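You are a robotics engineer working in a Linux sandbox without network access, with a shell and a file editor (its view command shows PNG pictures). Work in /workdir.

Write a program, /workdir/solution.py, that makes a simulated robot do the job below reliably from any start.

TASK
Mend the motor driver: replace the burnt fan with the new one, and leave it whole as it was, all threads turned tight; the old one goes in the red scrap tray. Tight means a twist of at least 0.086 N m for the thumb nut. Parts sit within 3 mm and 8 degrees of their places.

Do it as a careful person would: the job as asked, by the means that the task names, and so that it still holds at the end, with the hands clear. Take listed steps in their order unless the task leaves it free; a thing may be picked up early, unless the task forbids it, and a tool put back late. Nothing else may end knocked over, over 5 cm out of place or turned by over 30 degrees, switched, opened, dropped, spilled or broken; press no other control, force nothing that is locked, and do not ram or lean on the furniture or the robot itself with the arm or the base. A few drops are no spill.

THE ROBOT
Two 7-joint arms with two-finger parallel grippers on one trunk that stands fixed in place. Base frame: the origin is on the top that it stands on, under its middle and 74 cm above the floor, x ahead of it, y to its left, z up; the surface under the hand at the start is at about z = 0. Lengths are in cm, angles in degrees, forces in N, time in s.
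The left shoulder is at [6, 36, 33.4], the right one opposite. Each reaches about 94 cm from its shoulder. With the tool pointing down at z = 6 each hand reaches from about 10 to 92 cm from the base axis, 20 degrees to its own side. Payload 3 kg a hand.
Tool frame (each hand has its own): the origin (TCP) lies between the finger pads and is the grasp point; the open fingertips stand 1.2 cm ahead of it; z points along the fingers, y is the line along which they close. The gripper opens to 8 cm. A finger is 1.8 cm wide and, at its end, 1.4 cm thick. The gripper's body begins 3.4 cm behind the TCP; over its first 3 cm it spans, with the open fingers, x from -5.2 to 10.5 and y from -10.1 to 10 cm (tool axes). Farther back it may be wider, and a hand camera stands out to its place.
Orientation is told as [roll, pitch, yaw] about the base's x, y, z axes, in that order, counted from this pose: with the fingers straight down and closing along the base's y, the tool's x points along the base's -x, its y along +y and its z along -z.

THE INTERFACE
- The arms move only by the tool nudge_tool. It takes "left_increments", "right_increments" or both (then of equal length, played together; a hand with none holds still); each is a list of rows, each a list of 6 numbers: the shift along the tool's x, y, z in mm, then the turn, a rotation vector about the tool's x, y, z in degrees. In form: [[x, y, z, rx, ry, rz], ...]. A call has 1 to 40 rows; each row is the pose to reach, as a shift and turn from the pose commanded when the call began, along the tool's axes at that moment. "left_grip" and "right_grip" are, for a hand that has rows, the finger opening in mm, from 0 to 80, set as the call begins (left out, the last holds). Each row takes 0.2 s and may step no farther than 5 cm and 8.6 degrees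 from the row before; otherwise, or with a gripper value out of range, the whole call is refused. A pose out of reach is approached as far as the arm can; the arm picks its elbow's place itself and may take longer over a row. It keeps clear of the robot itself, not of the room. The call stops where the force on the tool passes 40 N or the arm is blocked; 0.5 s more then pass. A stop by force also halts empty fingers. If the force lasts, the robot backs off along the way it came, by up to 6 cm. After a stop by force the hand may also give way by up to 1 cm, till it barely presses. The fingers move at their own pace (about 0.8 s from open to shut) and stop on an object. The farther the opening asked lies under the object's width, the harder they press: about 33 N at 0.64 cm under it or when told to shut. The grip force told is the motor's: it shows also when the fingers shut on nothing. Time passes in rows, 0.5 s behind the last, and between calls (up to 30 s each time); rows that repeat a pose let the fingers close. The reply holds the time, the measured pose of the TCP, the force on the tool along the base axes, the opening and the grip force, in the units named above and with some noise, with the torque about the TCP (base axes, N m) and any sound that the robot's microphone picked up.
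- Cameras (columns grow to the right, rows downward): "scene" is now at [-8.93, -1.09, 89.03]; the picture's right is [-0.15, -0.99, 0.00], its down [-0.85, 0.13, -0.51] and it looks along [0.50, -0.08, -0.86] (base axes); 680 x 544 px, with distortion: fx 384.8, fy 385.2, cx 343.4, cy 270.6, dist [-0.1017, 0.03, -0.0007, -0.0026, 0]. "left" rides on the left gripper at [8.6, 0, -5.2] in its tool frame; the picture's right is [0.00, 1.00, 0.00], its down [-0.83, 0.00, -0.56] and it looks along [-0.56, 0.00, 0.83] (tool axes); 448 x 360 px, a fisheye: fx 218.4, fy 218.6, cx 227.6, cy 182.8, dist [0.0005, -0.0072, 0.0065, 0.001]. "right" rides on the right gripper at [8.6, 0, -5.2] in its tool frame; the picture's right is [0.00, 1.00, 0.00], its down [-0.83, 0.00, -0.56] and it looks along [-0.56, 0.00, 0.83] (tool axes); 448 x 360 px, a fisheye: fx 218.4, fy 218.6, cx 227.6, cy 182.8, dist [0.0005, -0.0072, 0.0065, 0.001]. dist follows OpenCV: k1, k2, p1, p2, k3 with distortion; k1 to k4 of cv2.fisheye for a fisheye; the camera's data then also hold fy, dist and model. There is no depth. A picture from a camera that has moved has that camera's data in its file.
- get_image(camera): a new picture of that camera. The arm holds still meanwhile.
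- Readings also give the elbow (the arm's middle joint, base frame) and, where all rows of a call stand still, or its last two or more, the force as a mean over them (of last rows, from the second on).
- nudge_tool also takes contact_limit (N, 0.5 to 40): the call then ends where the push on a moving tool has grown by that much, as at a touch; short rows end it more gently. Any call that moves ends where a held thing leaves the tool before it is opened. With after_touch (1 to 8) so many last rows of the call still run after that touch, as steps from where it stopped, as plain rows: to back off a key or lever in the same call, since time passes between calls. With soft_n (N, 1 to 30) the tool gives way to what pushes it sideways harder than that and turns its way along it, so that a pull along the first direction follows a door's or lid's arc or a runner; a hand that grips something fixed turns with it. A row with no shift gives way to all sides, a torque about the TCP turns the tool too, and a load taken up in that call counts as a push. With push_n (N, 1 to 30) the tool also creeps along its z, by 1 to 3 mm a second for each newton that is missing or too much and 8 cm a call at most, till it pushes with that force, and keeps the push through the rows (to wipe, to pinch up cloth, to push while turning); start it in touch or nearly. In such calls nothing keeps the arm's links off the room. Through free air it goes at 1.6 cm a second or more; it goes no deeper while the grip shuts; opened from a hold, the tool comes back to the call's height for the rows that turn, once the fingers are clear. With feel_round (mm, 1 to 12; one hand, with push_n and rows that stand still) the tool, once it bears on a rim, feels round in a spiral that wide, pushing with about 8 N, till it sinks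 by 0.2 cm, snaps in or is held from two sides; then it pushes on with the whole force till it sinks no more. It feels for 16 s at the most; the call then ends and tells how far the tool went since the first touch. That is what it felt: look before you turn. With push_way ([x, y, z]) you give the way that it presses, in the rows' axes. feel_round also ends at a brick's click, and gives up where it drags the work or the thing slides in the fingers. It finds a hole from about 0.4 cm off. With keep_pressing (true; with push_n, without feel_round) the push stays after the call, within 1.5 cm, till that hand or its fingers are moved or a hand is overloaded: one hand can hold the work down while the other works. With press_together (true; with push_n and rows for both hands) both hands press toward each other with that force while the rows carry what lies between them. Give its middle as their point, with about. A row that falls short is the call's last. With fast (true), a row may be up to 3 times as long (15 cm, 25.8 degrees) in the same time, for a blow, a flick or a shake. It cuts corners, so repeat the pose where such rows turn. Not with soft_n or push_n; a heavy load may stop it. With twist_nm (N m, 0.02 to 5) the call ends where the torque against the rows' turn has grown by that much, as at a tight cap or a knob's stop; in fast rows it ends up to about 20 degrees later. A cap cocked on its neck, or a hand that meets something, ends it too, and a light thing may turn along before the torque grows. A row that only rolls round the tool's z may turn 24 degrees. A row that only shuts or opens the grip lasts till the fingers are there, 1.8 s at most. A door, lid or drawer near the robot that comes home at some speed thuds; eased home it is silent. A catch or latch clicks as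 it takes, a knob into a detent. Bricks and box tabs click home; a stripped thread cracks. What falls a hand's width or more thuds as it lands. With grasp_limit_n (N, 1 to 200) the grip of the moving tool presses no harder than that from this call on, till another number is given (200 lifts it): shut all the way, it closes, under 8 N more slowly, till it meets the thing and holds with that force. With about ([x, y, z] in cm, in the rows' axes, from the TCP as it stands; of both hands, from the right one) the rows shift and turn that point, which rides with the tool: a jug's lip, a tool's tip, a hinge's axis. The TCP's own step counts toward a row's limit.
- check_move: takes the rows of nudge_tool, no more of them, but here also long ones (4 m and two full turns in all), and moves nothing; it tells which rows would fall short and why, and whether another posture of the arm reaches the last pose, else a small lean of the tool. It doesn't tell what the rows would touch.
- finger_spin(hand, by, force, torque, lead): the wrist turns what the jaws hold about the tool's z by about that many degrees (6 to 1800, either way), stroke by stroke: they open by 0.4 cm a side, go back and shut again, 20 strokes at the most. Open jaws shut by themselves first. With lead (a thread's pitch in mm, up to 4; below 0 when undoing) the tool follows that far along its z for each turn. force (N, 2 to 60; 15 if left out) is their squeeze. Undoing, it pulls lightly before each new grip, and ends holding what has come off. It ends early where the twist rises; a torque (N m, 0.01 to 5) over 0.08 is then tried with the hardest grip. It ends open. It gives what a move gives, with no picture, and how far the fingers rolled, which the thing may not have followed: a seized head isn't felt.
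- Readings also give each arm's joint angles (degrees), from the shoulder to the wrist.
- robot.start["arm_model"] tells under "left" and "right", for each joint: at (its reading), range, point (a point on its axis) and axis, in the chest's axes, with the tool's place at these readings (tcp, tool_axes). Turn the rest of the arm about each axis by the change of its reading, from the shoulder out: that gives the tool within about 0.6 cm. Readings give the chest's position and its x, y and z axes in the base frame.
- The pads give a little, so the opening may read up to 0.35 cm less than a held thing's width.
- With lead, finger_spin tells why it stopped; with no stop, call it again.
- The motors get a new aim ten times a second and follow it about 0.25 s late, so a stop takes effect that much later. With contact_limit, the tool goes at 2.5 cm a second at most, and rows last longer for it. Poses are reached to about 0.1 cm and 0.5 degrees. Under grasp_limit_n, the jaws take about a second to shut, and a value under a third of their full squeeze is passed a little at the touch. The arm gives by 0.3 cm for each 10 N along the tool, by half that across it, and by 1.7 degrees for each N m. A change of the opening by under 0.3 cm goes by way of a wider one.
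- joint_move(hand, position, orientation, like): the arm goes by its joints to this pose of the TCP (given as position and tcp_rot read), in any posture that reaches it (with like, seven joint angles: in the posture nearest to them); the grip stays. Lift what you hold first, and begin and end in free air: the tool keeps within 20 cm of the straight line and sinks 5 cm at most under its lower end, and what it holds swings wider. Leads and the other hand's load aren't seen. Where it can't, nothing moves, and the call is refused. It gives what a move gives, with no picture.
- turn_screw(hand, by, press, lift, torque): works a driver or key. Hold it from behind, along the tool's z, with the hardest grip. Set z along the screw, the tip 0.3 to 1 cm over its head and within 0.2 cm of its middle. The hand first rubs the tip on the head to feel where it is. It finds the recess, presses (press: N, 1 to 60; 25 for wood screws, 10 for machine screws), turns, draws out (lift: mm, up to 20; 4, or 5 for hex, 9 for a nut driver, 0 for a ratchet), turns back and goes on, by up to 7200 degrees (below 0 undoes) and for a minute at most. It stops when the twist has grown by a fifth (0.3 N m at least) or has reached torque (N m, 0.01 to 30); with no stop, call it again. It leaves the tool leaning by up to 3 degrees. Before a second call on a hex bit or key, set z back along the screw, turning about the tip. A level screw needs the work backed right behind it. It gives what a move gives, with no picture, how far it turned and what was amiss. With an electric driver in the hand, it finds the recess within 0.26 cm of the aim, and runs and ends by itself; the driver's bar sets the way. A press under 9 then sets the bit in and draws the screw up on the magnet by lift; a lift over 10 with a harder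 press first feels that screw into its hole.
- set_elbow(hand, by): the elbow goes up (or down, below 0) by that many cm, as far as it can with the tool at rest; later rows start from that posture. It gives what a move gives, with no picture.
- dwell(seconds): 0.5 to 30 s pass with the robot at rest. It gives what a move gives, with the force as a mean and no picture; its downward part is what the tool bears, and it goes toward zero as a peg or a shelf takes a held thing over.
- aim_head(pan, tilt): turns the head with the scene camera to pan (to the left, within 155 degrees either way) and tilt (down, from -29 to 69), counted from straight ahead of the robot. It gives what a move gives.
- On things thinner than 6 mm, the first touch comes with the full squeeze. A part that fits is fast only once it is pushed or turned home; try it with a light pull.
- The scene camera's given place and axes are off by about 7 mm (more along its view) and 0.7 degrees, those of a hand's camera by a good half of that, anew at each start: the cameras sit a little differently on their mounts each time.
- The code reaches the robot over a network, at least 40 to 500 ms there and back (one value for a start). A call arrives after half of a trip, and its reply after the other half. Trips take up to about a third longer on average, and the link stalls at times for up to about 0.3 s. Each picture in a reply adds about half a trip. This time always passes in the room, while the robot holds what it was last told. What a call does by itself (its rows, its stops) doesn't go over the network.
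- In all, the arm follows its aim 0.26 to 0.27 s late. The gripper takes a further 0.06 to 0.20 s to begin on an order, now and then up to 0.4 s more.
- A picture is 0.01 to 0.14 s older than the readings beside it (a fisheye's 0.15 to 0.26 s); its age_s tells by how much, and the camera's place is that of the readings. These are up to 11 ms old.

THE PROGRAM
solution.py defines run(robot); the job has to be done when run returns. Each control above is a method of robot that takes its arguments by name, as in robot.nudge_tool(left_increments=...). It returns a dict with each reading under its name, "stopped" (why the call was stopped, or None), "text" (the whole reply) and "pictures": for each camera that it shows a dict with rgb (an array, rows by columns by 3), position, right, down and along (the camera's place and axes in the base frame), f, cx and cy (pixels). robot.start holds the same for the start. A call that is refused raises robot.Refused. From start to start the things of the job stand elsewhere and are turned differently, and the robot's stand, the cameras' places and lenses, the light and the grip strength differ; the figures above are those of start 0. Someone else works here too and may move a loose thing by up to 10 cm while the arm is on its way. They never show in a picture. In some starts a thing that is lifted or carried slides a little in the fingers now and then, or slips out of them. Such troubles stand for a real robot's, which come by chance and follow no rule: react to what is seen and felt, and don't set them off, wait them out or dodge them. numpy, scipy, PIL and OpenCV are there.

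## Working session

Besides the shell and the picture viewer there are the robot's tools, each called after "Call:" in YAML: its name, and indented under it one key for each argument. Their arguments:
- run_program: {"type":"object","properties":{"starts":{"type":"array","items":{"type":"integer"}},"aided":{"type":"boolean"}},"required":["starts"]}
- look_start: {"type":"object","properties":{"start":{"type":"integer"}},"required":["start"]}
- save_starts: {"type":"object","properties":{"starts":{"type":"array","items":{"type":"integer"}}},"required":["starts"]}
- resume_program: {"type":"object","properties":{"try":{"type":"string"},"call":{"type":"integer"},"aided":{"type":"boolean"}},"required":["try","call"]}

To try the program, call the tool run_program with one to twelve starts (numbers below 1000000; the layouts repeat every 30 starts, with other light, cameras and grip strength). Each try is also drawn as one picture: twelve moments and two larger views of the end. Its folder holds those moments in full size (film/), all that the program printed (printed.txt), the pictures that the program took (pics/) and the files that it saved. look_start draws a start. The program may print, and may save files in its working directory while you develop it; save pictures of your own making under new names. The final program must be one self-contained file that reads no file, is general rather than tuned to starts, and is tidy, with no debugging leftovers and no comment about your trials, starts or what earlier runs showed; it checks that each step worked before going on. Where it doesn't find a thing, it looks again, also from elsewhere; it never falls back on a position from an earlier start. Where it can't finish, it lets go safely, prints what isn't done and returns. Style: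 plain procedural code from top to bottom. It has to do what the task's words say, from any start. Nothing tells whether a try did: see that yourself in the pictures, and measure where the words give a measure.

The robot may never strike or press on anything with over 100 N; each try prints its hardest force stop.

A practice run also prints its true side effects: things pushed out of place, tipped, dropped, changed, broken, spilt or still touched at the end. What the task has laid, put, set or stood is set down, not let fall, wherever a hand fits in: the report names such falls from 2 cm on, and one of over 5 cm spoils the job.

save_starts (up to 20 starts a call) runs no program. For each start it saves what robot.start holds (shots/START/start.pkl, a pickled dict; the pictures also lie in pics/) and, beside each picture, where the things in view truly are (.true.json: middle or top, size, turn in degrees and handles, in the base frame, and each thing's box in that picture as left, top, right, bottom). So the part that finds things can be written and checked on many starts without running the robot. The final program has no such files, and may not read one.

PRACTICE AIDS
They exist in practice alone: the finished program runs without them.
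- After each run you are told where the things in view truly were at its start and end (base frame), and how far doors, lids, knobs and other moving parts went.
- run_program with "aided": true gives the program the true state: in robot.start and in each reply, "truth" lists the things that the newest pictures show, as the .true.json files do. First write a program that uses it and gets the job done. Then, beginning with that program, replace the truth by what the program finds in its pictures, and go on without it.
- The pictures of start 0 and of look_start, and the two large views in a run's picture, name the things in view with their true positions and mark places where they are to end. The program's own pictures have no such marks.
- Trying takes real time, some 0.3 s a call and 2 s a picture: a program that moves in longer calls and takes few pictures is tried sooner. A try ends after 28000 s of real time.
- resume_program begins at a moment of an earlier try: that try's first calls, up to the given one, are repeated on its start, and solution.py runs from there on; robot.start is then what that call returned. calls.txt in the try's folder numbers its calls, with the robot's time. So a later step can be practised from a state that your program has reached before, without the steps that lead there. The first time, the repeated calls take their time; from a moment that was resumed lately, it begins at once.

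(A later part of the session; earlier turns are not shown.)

View /tmp/a.png

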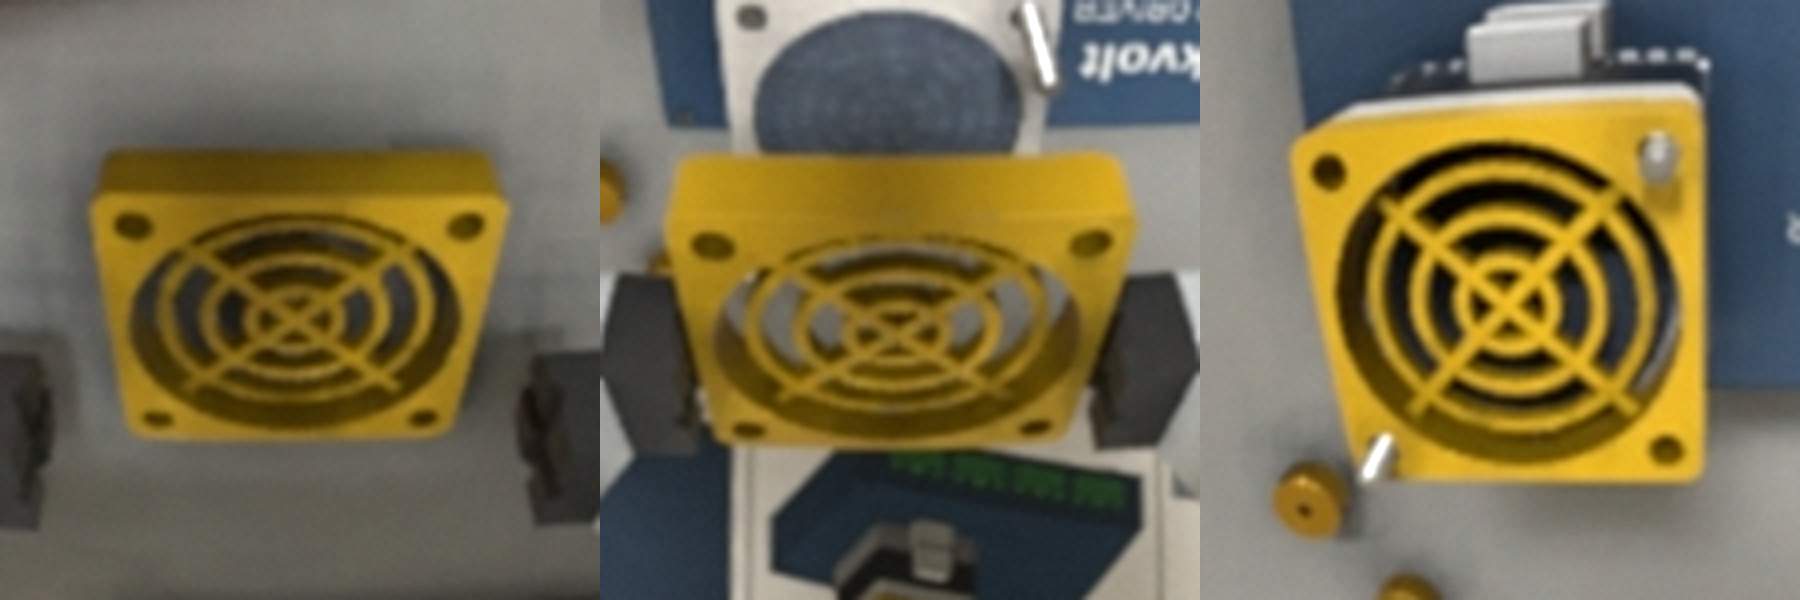

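Call:
run_program:
  starts: [412,413,414,415,416,417,418,419,420,421,422,423]

```text
start 412: the program ran to its end; ended at 1211 s after 458 calls; force stops 0; side effects: none; picture: runs/042_start412/film.png
truly, at the start (base frame, cm): new fan middle [38.3, 11.5, 1.0], turned -127.0 degrees; dust filter middle [27.1, 6.3, 7.4], turned -90.0 degrees; fan guard middle [27.1, 6.3, 8.3], turned -90.0 degrees; thumb nut middle [25.1, 8.3, 9.5], turned -90.0 degrees; thumb nut middle [29.1, 4.3, 9.5], turned -90.0 degrees; burnt fan middle [26.7, 6.3, 6.0], turned -90.0 degrees; red scrap tray top [31.0, -22.0, 0.4], turned -70.0 degrees; motor driver leaflet middle [56.1, 6.3, 13.3], turned -89.0 degrees; new fan rotor middle [38.6, 11.3, 1.0], turned to -0.0 degrees (shut 0.0, open 360.0); motor driver middle [26.0, 8.8, 4.8], turned -90.0 degrees; spares tray middle [23.3, 33.3, 0.7], turned -74.0 degrees; scrap tray middle [31.0, -22.0, 1.5], turned -70.0 degrees
truly, at the end (base frame, cm): new fan middle [26.7, 6.3, 6.0], turned -90.0 degrees; dust filter middle [27.2, 6.3, 7.4], turned -90.0 degrees; fan guard middle [27.2, 6.3, 8.3], turned -90.0 degrees; thumb nut middle [25.1, 8.3, 9.5], turned 76.0 degrees; thumb nut middle [29.1, 4.3, 9.5], turned 59.0 degrees; burnt fan middle [30.5, -21.9, 1.4], turned -99.0 degrees; red scrap tray top [31.0, -22.0, 0.4], turned -70.0 degrees
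truly, parts that move: new fan rotor turns from 0 (shut) to 360 (open) degrees: -0 at the start, -3.9 to -0 on the way, -3.9 at the end; burnt fan rotor turns from 0 (shut) to 360 (open) degrees: 0 at the start, 0 to 0 on the way, 0 at the end
The driver is mended.

start 413: the program ran to its end; ended at 1219 s after 505 calls; force stops 0; side effects: none; picture: runs/042_start413/film.png
truly, at the start (base frame, cm): new fan middle [18.1, 13.0, 1.0], turned -82.0 degrees; dust filter middle [32.1, 1.3, 7.4], turned -90.0 degrees; fan guard middle [32.1, 1.3, 8.3], turned -90.0 degrees; thumb nut middle [30.1, 3.3, 9.5], turned -90.0 degrees; thumb nut middle [34.1, -0.7, 9.5], turned -90.0 degrees; burnt fan middle [31.7, 1.3, 6.0], turned -90.0 degrees; red scrap tray top [30.7, -18.5, 0.4], turned -56.0 degrees; motor driver leaflet middle [54.4, -9.4, 13.3], turned -91.0 degrees; scrap tray middle [30.7, -18.5, 1.5], turned -56.0 degrees; motor driver middle [31.0, 3.8, 4.8], turned -90.0 degrees; spares tray middle [31.0, 31.7, 0.7], turned -99.0 degrees
truly, at the end (base frame, cm): new fan middle [31.8, 1.4, 6.0], turned -89.0 degrees; dust filter middle [32.2, 1.4, 7.4], turned -90.0 degrees; fan guard middle [32.2, 1.4, 8.3], turned -89.0 degrees; thumb nut middle [30.1, 3.4, 9.5], turned 74.0 degrees; thumb nut middle [34.1, -0.5, 9.5], turned 34.0 degrees; burnt fan middle [30.3, -18.6, 1.4], turned -86.0 degrees; red scrap tray top [30.7, -18.5, 0.4], turned -56.0 degrees
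truly, parts that move: new fan rotor turns from 0 (shut) to 360 (open) degrees: -0 at the start, -29 to -0 on the way, -28.9 at the end; burnt fan rotor turns from 0 (shut) to 360 (open) degrees: 0 at the start, 0 to 0 on the way, 0 at the end
The driver is mended.

start 414: the program ran to its end; ended at 1413 s after 601 calls; force stops 0; side effects: none; picture: runs/042_start414/film.png
truly, at the start (base frame, cm): new fan middle [13.4, 17.4, 1.0], turned -89.0 degrees; dust filter middle [27.1, 6.3, 7.4], turned -90.0 degrees; fan guard middle [27.1, 6.3, 8.3], turned -90.0 degrees; thumb nut middle [25.1, 8.3, 9.5], turned -90.0 degrees; thumb nut middle [29.1, 4.3, 9.5], turned -90.0 degrees; burnt fan middle [26.7, 6.3, 6.0], turned -90.0 degrees; red scrap tray top [30.1, -21.8, 0.4], turned -87.0 degrees; motor driver leaflet middle [53.7, 11.2, 13.3], turned -82.0 degrees; scrap tray middle [30.1, -21.8, 1.5], turned -87.0 degrees
truly, at the end (base frame, cm): new fan middle [26.9, 6.5, 6.0], turned -89.0 degrees; dust filter middle [27.3, 6.5, 7.4], turned -89.0 degrees; fan guard middle [27.3, 6.5, 8.3], turned -89.0 degrees; thumb nut middle [25.2, 8.5, 9.5], turned 63.0 degrees; thumb nut middle [29.3, 4.6, 9.5], turned 58.0 degrees; burnt fan middle [29.6, -21.8, 1.4], turned -87.0 degrees; red scrap tray top [30.1, -21.8, 0.4], turned -87.0 degrees
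truly, parts that move: new fan rotor turns from 0 (shut) to 360 (open) degrees: -0 at the start, -2.4 to -0 on the way, -2.3 at the end; burnt fan rotor turns from 0 (shut) to 360 (open) degrees: 0 at the start, 0 to 0 on the way, 0 at the end
Setback: the guard has been moved.
Setback: the guard has slipped out of the fingers.
The driver is mended.

start 415: the program ran to its end; ended at 1325 s after 471 calls; force stops 0; side effects: none; picture: runs/042_start415/film.png
truly, at the start (base frame, cm): new fan middle [35.9, 12.4, 1.0], turned 93.0 degrees; dust filter middle [32.1, -3.7, 7.4], turned -90.0 degrees; fan guard middle [32.1, -3.7, 8.3], turned -90.0 degrees; thumb nut middle [30.1, -1.7, 9.5], turned -90.0 degrees; thumb nut middle [34.1, -5.7, 9.5], turned -90.0 degrees; burnt fan middle [31.7, -3.7, 6.0], turned -90.0 degrees; red scrap tray top [28.9, -24.7, 0.4], turned -72.0 degrees; motor driver leaflet middle [54.5, 2.1, 13.3], turned -80.0 degrees; new fan rotor middle [35.5, 12.4, 1.0], turned to 0.0 degrees (shut 0.0, open 360.0); motor driver middle [31.0, -1.2, 4.8], turned -90.0 degrees; scrap tray middle [28.9, -24.7, 1.5], turned -72.0 degrees; spares tray middle [27.0, 26.2, 0.7], turned -112.0 degrees
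truly, at the end (base frame, cm): new fan middle [31.7, -3.7, 6.0], turned -90.0 degrees; dust filter middle [32.1, -3.7, 7.4], turned -90.0 degrees; fan guard middle [32.1, -3.7, 8.3], turned -90.0 degrees; thumb nut middle [30.1, -1.6, 9.5], turned 44.0 degrees; thumb nut middle [34.1, -5.7, 9.5], turned 65.0 degrees; burnt fan middle [28.4, -24.6, 1.4], turned -101.0 degrees; red scrap tray top [28.9, -24.7, 0.4], turned -72.0 degrees
truly, parts that move: new fan rotor turns from 0 (shut) to 360 (open) degrees: 0 at the start, 0 to 12.7 on the way, 12.7 at the end; burnt fan rotor turns from 0 (shut) to 360 (open) degrees: 0 at the start, 0 to 0 on the way, -0 at the end
Setback: the burnt fan has slipped out of the fingers.
Setback: the burnt fan is on the studs.
The driver is mended.

start 416: the program ran to its end; ended at 1225 s after 521 calls; force stops 0; side effects: none; picture: runs/042_start416/film.png
truly, at the start (base frame, cm): new fan middle [31.7, 29.7, 1.4], turned -163.0 degrees; dust filter middle [32.1, 1.3, 7.4], turned -90.0 degrees; fan guard middle [32.1, 1.3, 8.3], turned -90.0 degrees; thumb nut middle [30.1, 3.3, 9.5], turned -90.0 degrees; thumb nut middle [34.1, -0.7, 9.5], turned -90.0 degrees; burnt fan middle [31.7, 1.3, 6.0], turned -90.0 degrees; red scrap tray top [28.2, -23.9, 0.4], turned -95.0 degrees; motor driver leaflet middle [52.6, 8.7, 13.3], turned -85.0 degrees; new fan rotor middle [31.8, 29.3, 1.4], turned to 0.0 degrees (shut 0.0, open 360.0); scrap tray middle [28.2, -23.9, 1.5], turned -95.0 degrees; spares tray middle [29.5, 31.1, 0.7], turned -66.0 degrees; motor driver middle [31.0, 3.8, 4.8], turned -90.0 degrees
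truly, at the end (base frame, cm): new fan middle [31.8, 1.3, 6.0], turned -90.0 degrees; dust filter middle [32.2, 1.3, 7.4], turned -91.0 degrees; fan guard middle [32.2, 1.3, 8.3], turned -91.0 degrees; thumb nut middle [30.1, 3.4, 9.5], turned -119.0 degrees; thumb nut middle [34.1, -0.6, 9.5], turned 54.0 degrees; burnt fan middle [27.6, -23.8, 1.4], turned -95.0 degrees; red scrap tray top [28.2, -23.9, 0.4], turned -95.0 degrees
truly, parts that move: new fan rotor turns from 0 (shut) to 360 (open) degrees: 0 at the start, -7.9 to 0.1 on the way, -7.8 at the end; burnt fan rotor turns from 0 (shut) to 360 (open) degrees: 0 at the start, 0 to 0 on the way, 0 at the end
The driver is mended.

start 417: the program ran to its end; ended at 1476 s after 648 calls; force stops 0; side effects: none; picture: runs/042_start417/film.png
truly, at the start (base frame, cm): new fan middle [42.9, 10.9, 1.0], turned -173.0 degrees; dust filter middle [32.1, -8.7, 7.4], turned -90.0 degrees; fan guard middle [32.1, -8.7, 8.3], turned -90.0 degrees; thumb nut middle [30.1, -6.7, 9.5], turned -90.0 degrees; thumb nut middle [34.1, -10.7, 9.5], turned -90.0 degrees; burnt fan middle [31.7, -8.7, 6.0], turned -90.0 degrees; red scrap tray top [36.1, -35.5, 0.4], turned -119.0 degrees; scrap tray middle [36.1, -35.5, 1.5], turned -119.0 degrees; motor driver leaflet middle [61.1, -12.5, 13.3], turned -87.0 degrees; new fan rotor middle [43.0, 10.5, 1.0], turned to -0.0 degrees (shut 0.0, open 360.0); motor driver middle [31.0, -6.2, 4.8], turned -90.0 degrees; spares tray middle [26.3, 17.2, 0.7], turned -87.0 degrees
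truly, at the end (base frame, cm): new fan middle [31.7, -8.7, 6.0], turned -90.0 degrees; dust filter middle [32.1, -8.7, 7.4], turned -90.0 degrees; fan guard middle [32.1, -8.7, 8.3], turned -90.0 degrees; thumb nut middle [30.1, -6.6, 9.5], turned 135.0 degrees; thumb nut middle [34.0, -10.6, 9.5], turned 57.0 degrees; burnt fan middle [35.6, -35.4, 1.4], turned -89.0 degrees; red scrap tray top [36.1, -35.5, 0.4], turned -119.0 degrees
truly, parts that move: new fan rotor turns from 0 (shut) to 360 (open) degrees: -0 at the start, -7.6 to 0.7 on the way, -7.6 at the end; burnt fan rotor turns from 0 (shut) to 360 (open) degrees: 0 at the start, 0 to 0 on the way, 0 at the end
Setback: the new fan has slipped out of the fingers.
Setback: the filter doesn't go down on the studs.
Setback: the near nut has been moved.
Setback: the near nut has slipped out of the fingers.
The driver is mended.

start 418: the program ran to its end; ended at 1254 s after 535 calls; force stops 0; side effects: none; picture: runs/042_start418/film.png
truly, at the start (base frame, cm): new fan middle [20.8, 23.6, 1.0], turned -105.0 degrees; dust filter middle [27.1, 6.3, 7.4], turned -90.0 degrees; fan guard middle [27.1, 6.3, 8.3], turned -90.0 degrees; thumb nut middle [25.1, 8.3, 9.5], turned -90.0 degrees; thumb nut middle [29.1, 4.3, 9.5], turned -90.0 degrees; burnt fan middle [26.7, 6.3, 6.0], turned -90.0 degrees; red scrap tray top [24.9, -23.0, 0.4], turned -94.0 degrees; motor driver leaflet middle [51.5, 8.6, 13.3], turned -72.0 degrees; scrap tray middle [24.9, -23.0, 1.5], turned -94.0 degrees; motor driver middle [26.0, 8.8, 4.8], turned -90.0 degrees
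truly, at the end (base frame, cm): new fan middle [26.8, 6.3, 6.0], turned -90.0 degrees; dust filter middle [27.1, 6.3, 7.4], turned -90.0 degrees; fan guard middle [27.1, 6.3, 8.3], turned -90.0 degrees; thumb nut middle [25.2, 8.4, 9.5], turned 62.0 degrees; thumb nut middle [29.1, 4.4, 9.5], turned 57.0 degrees; burnt fan middle [24.1, -22.9, 1.4], turned -94.0 degrees; red scrap tray top [24.9, -23.0, 0.4], turned -94.0 degrees
truly, parts that move: new fan rotor turns from 0 (shut) to 360 (open) degrees: -0 at the start, -3.4 to -0 on the way, -3.4 at the end; burnt fan rotor turns from 0 (shut) to 360 (open) degrees: 0 at the start, 0 to 0 on the way, 0 at the end
The driver is mended.

start 419: the program ran to its end; ended at 1302 s after 546 calls; force stops 0; side effects: none; picture: runs/042_start419/film.png
truly, at the start (base frame, cm): new fan middle [16.4, 21.4, 1.0], turned 68.0 degrees; dust filter middle [32.1, 6.3, 7.4], turned -90.0 degrees; fan guard middle [32.1, 6.3, 8.3], turned -90.0 degrees; thumb nut middle [30.1, 8.3, 9.5], turned -90.0 degrees; thumb nut middle [34.1, 4.3, 9.5], turned -90.0 degrees; burnt fan middle [31.7, 6.3, 6.0], turned -90.0 degrees; red scrap tray top [30.9, -19.3, 0.4], turned -86.0 degrees; motor driver leaflet middle [54.1, -5.9, 13.3], turned -97.0 degrees; spares tray middle [26.6, 33.5, 0.7], turned -90.0 degrees; scrap tray middle [30.9, -19.3, 1.5], turned -86.0 degrees; motor driver middle [31.0, 8.8, 4.8], turned -90.0 degrees
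truly, at the end (base frame, cm): new fan middle [31.7, 6.3, 6.0], turned -90.0 degrees; dust filter middle [32.2, 6.3, 7.4], turned -90.0 degrees; fan guard middle [32.2, 6.3, 8.3], turned -90.0 degrees; thumb nut middle [30.2, 8.3, 9.5], turned 64.0 degrees; thumb nut middle [34.2, 4.3, 9.5], turned 59.0 degrees; burnt fan middle [30.4, -19.3, 1.4], turned -86.0 degrees; red scrap tray top [30.9, -19.3, 0.4], turned -86.0 degrees
truly, parts that move: new fan rotor turns from 0 (shut) to 360 (open) degrees: -0 at the start, -18.8 to 0.2 on the way, -18.8 at the end; burnt fan rotor turns from 0 (shut) to 360 (open) degrees: -0 at the start, -0 to -0 on the way, -0 at the end
Setback: the guard has been moved.
The driver is mended.

start 420: the program ran to its end; ended at 1358 s after 540 calls; force stops 0; side effects: none; picture: runs/042_start420/film.png
truly, at the start (base frame, cm): new fan middle [21.9, 11.7, 1.0], turned 51.0 degrees; dust filter middle [27.1, -3.7, 7.4], turned -90.0 degrees; fan guard middle [27.1, -3.7, 8.3], turned -90.0 degrees; thumb nut middle [25.1, -1.7, 9.5], turned -90.0 degrees; thumb nut middle [29.1, -5.7, 9.5], turned -90.0 degrees; burnt fan middle [26.7, -3.7, 6.0], turned -90.0 degrees; red scrap tray top [26.2, -28.9, 0.4], turned -84.0 degrees; motor driver leaflet middle [47.8, -6.3, 13.3], turned -92.0 degrees
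truly, at the end (base frame, cm): new fan middle [26.8, -3.6, 6.0], turned -89.0 degrees; dust filter middle [27.2, -3.6, 7.4], turned -89.0 degrees; fan guard middle [27.2, -3.6, 8.3], turned -89.0 degrees; thumb nut middle [25.1, -1.6, 9.5], turned 60.0 degrees; thumb nut middle [29.2, -5.6, 9.5], turned -98.0 degrees; burnt fan middle [25.8, -28.7, 1.4], turned -113.0 degrees; red scrap tray top [26.2, -28.9, 0.4], turned -84.0 degrees
truly, parts that move: new fan rotor turns from 0 (shut) to 360 (open) degrees: -0 at the start, -0.1 to 9.2 on the way, 9.1 at the end; burnt fan rotor turns from 0 (shut) to 360 (open) degrees: -0 at the start, -0 to -0 on the way, -0 at the end
Setback: the filter has been moved.
The driver is mended.

start 421: the program ran to its end; ended at 1208 s after 509 calls; force stops 0; side effects: none; picture: runs/042_start421/film.png
truly, at the start (base frame, cm): new fan middle [25.2, 25.3, 1.4], turned -159.0 degrees; dust filter middle [32.1, 1.3, 7.4], turned -90.0 degrees; fan guard middle [32.1, 1.3, 8.3], turned -90.0 degrees; thumb nut middle [30.1, 3.3, 9.5], turned -90.0 degrees; thumb nut middle [34.1, -0.7, 9.5], turned -90.0 degrees; burnt fan middle [31.7, 1.3, 6.0], turned -90.0 degrees; red scrap tray top [28.1, -23.5, 0.4], turned -71.0 degrees; motor driver leaflet middle [60.9, 10.5, 13.3], turned -86.0 degrees; new fan rotor middle [25.3, 25.0, 1.4], turned to -0.0 degrees (shut 0.0, open 360.0); scrap tray middle [28.1, -23.5, 1.5], turned -71.0 degrees; spares tray middle [23.9, 27.0, 0.7], turned -93.0 degrees; motor driver middle [31.0, 3.8, 4.8], turned -90.0 degrees
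truly, at the end (base frame, cm): new fan middle [31.8, 1.3, 6.0], turned -90.0 degrees; dust filter middle [32.2, 1.3, 7.4], turned -90.0 degrees; fan guard middle [32.2, 1.3, 8.3], turned -90.0 degrees; thumb nut middle [30.1, 3.3, 9.5], turned 54.0 degrees; thumb nut middle [34.1, -0.7, 9.5], turned 53.0 degrees; burnt fan middle [27.7, -23.5, 1.4], turned -101.0 degrees; red scrap tray top [28.1, -23.5, 0.4], turned -71.0 degrees
truly, parts that move: new fan rotor turns from 0 (shut) to 360 (open) degrees: -0 at the start, -7.9 to 0.1 on the way, -7.9 at the end; burnt fan rotor turns from 0 (shut) to 360 (open) degrees: 0 at the start, 0 to 0 on the way, 0 at the end
The driver is mended.

start 422: the program ran to its end; ended at 1154 s after 457 calls; force stops 0; side effects: none; picture: runs/042_start422/film.png
truly, at the start (base frame, cm): new fan middle [33.5, 7.7, 1.0], turned -178.0 degrees; dust filter middle [32.1, -8.7, 7.4], turned -90.0 degrees; fan guard middle [32.1, -8.7, 8.3], turned -90.0 degrees; thumb nut middle [30.1, -6.7, 9.5], turned -90.0 degrees; thumb nut middle [34.1, -10.7, 9.5], turned -90.0 degrees; burnt fan middle [31.7, -8.7, 6.0], turned -90.0 degrees; red scrap tray top [32.5, -30.7, 0.4], turned -97.0 degrees; motor driver leaflet middle [56.5, -17.9, 13.3], turned -83.0 degrees; scrap tray middle [32.5, -30.7, 1.5], turned -97.0 degrees; new fan rotor middle [33.5, 7.3, 1.0], turned to -0.0 degrees (shut 0.0, open 360.0); spares tray middle [32.1, 20.3, 0.7], turned -114.0 degrees; motor driver middle [31.0, -6.2, 4.8], turned -90.0 degrees
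truly, at the end (base frame, cm): new fan middle [31.6, -8.6, 6.0], turned -91.0 degrees; dust filter middle [32.0, -8.6, 7.4], turned -91.0 degrees; fan guard middle [32.0, -8.6, 8.3], turned -91.0 degrees; thumb nut middle [30.0, -6.5, 9.5], turned 63.0 degrees; thumb nut middle [33.9, -10.6, 9.5], turned 52.0 degrees; burnt fan middle [32.0, -30.6, 1.4], turned -98.0 degrees; red scrap tray top [32.5, -30.7, 0.4], turned -97.0 degrees
truly, parts that move: new fan rotor turns from 0 (shut) to 360 (open) degrees: -0 at the start, -7.6 to 0.1 on the way, -7.6 at the end; burnt fan rotor turns from 0 (shut) to 360 (open) degrees: 0 at the start, 0 to 0 on the way, 0 at the end
The driver is mended.

start 423: the program ran to its end; ended at 1284 s after 441 calls; force stops 0; side effects: none; picture: runs/042_start423/film.png
truly, at the start (base frame, cm): new fan middle [39.1, 7.0, 1.0], turned -23.0 degrees; dust filter middle [27.1, 6.3, 7.4], turned -90.0 degrees; fan guard middle [27.1, 6.3, 8.3], turned -90.0 degrees; thumb nut middle [25.1, 8.3, 9.5], turned -90.0 degrees; thumb nut middle [29.1, 4.3, 9.5], turned -90.0 degrees; burnt fan middle [26.7, 6.3, 6.0], turned -90.0 degrees; red scrap tray top [25.3, -13.2, 0.4], turned -122.0 degrees; motor driver leaflet middle [55.9, 4.2, 13.3], turned -91.0 degrees; new fan rotor middle [39.2, 7.4, 1.0], turned to 0.0 degrees (shut 0.0, open 360.0); scrap tray middle [25.3, -13.2, 1.5], turned -122.0 degrees; spares tray middle [23.9, 27.6, 0.7], turned -65.0 degrees; motor driver middle [26.0, 8.8, 4.8], turned -90.0 degrees
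truly, at the end (base frame, cm): new fan middle [26.7, 6.3, 6.0], turned -90.0 degrees; dust filter middle [27.0, 6.3, 7.4], turned -91.0 degrees; fan guard middle [27.1, 6.3, 8.3], turned -91.0 degrees; thumb nut middle [25.1, 8.4, 9.5], turned 68.0 degrees; thumb nut middle [29.0, 4.4, 9.5], turned 60.0 degrees; burnt fan middle [24.9, -13.1, 1.4], turned -92.0 degrees; red scrap tray top [25.3, -13.2, 0.4], turned -122.0 degrees
truly, parts that move: new fan rotor turns from 0 (shut) to 360 (open) degrees: 0 at the start, 0 to 4.2 on the way, 4.2 at the end; burnt fan rotor turns from 0 (shut) to 360 (open) degrees: 0 at the start, 0 to 0 on the way, 0 at the end
The driver is mended.
```

```bash
cd /workdir; cmp solution.py runs/042_start412/solution.py && echo "same file as tried"; cp solution.py dev/final_c.py; grep -n "open(\|pickle\|truth\|print(\|^import\|^from" solution.py; grep -n -i "trial\|start [0-9]\|debug\|TODO" solution.py; python3 - <<'EOF'
import cv2, glob, numpy as np
ims=[]
for s in range(412,424):
    f=sorted(glob.glob(f'/workdir/runs/042_start{s}/pics/*_left.png'),key=lambda f:int(f.split('/')[-1].split('_')[0]))[-1]
    a=cv2.imread(f)[20:260,60:360]
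    g=sorted(glob.glob(f'/workdir/runs/042_start{s}/film/*.png'))[-1]
    b=cv2.resize(cv2.imread(g),(300,240))
    im=np.hstack([a,b]); cv2.putText(im,str(s),(4,18),0,0.6,(0,255,255),2); ims.append(im)
cv2.imwrite('/tmp/a.png',np.vstack([np.hstack(ims[i:i+3]) for i in range(0,12,3)]))
EOF
```

```text
same file as tried
8:import collections
9:import heapq
10:import itertools
12:import cv2
13:import numpy as np
14:from numpy.linalg import inv, norm
15:from scipy.spatial.transform import Rotation
441:def lid_print(pic, driver):
451:        likeness, warp = cv2.findTransformECC(calibrated["left"], lid_print(pic, driver),
725:    def is_open(a, b):
733:    if is_open(begin, end):
740:        if way[-1] in reached or (len(way) > 1 and not is_open(stops[way[-2]][1], here)):
1063:    calibrated[hand] = lid_print(picture(robot, hand), driver)
1703:            print(f"Setback: {setback}.")
1726:            print("Not done:", ", ".join(f"{step.__name__} the {name}".replace("_", " ") for step, name in JOB[index:]))
1728:    print("The driver is mended.")
```

View /tmp/a.png

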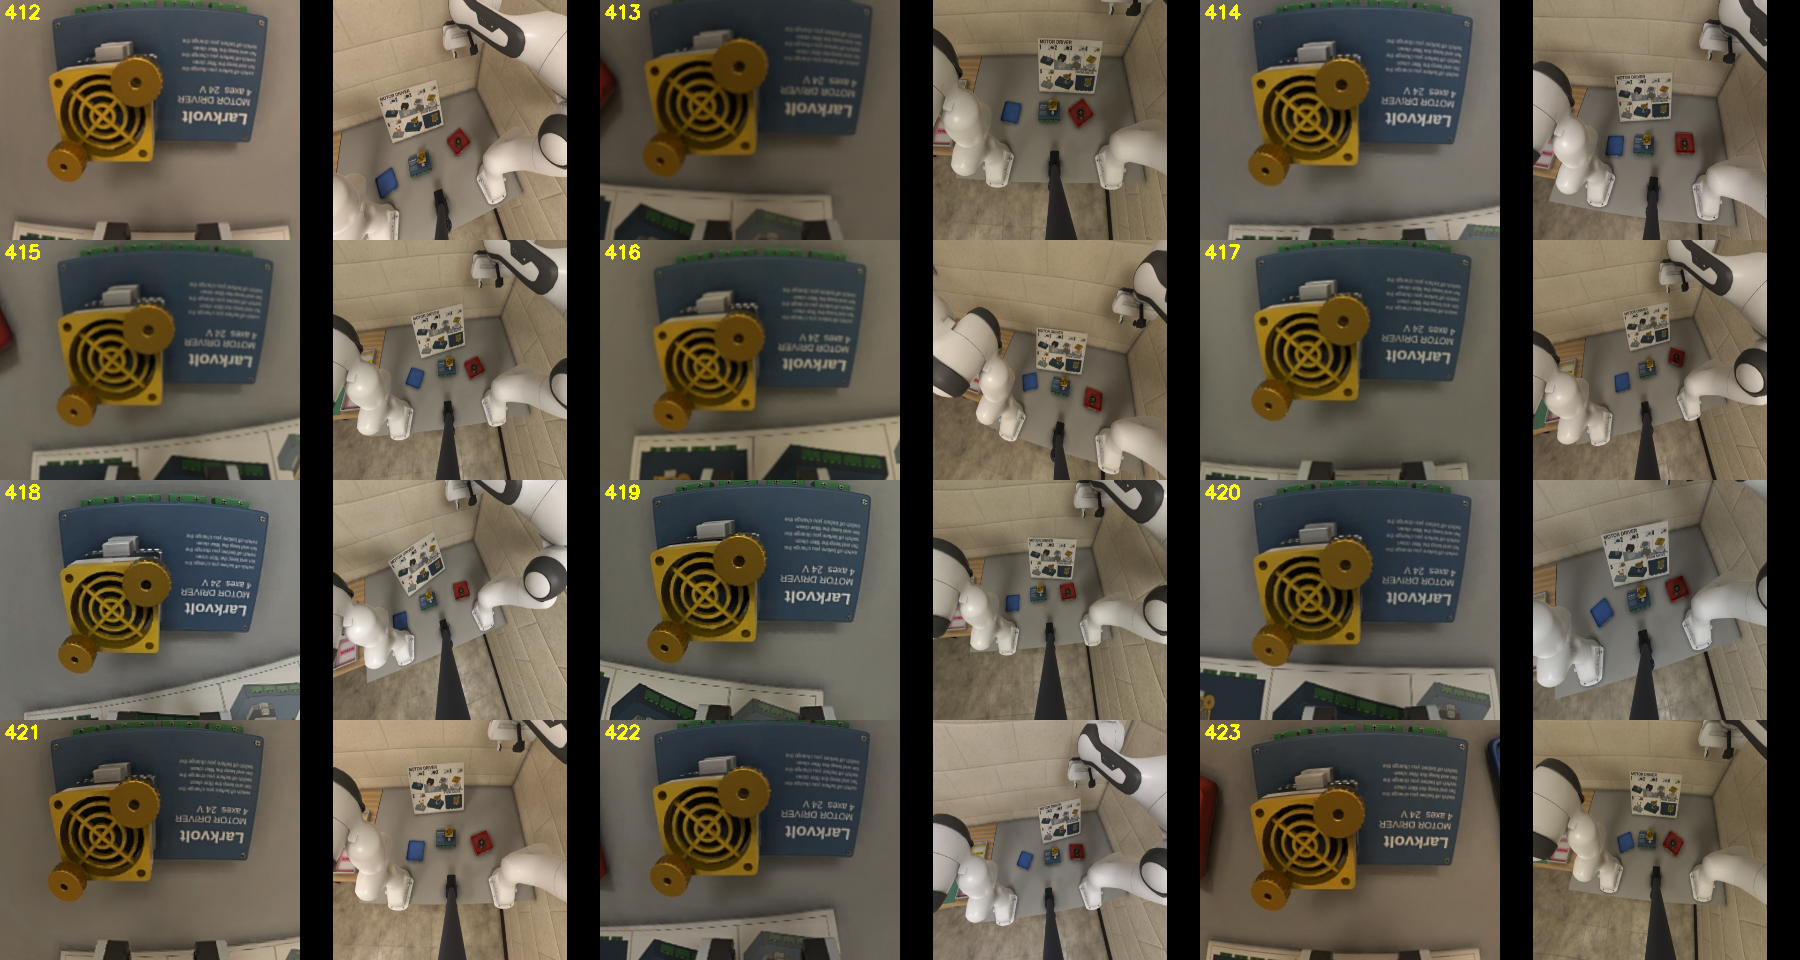

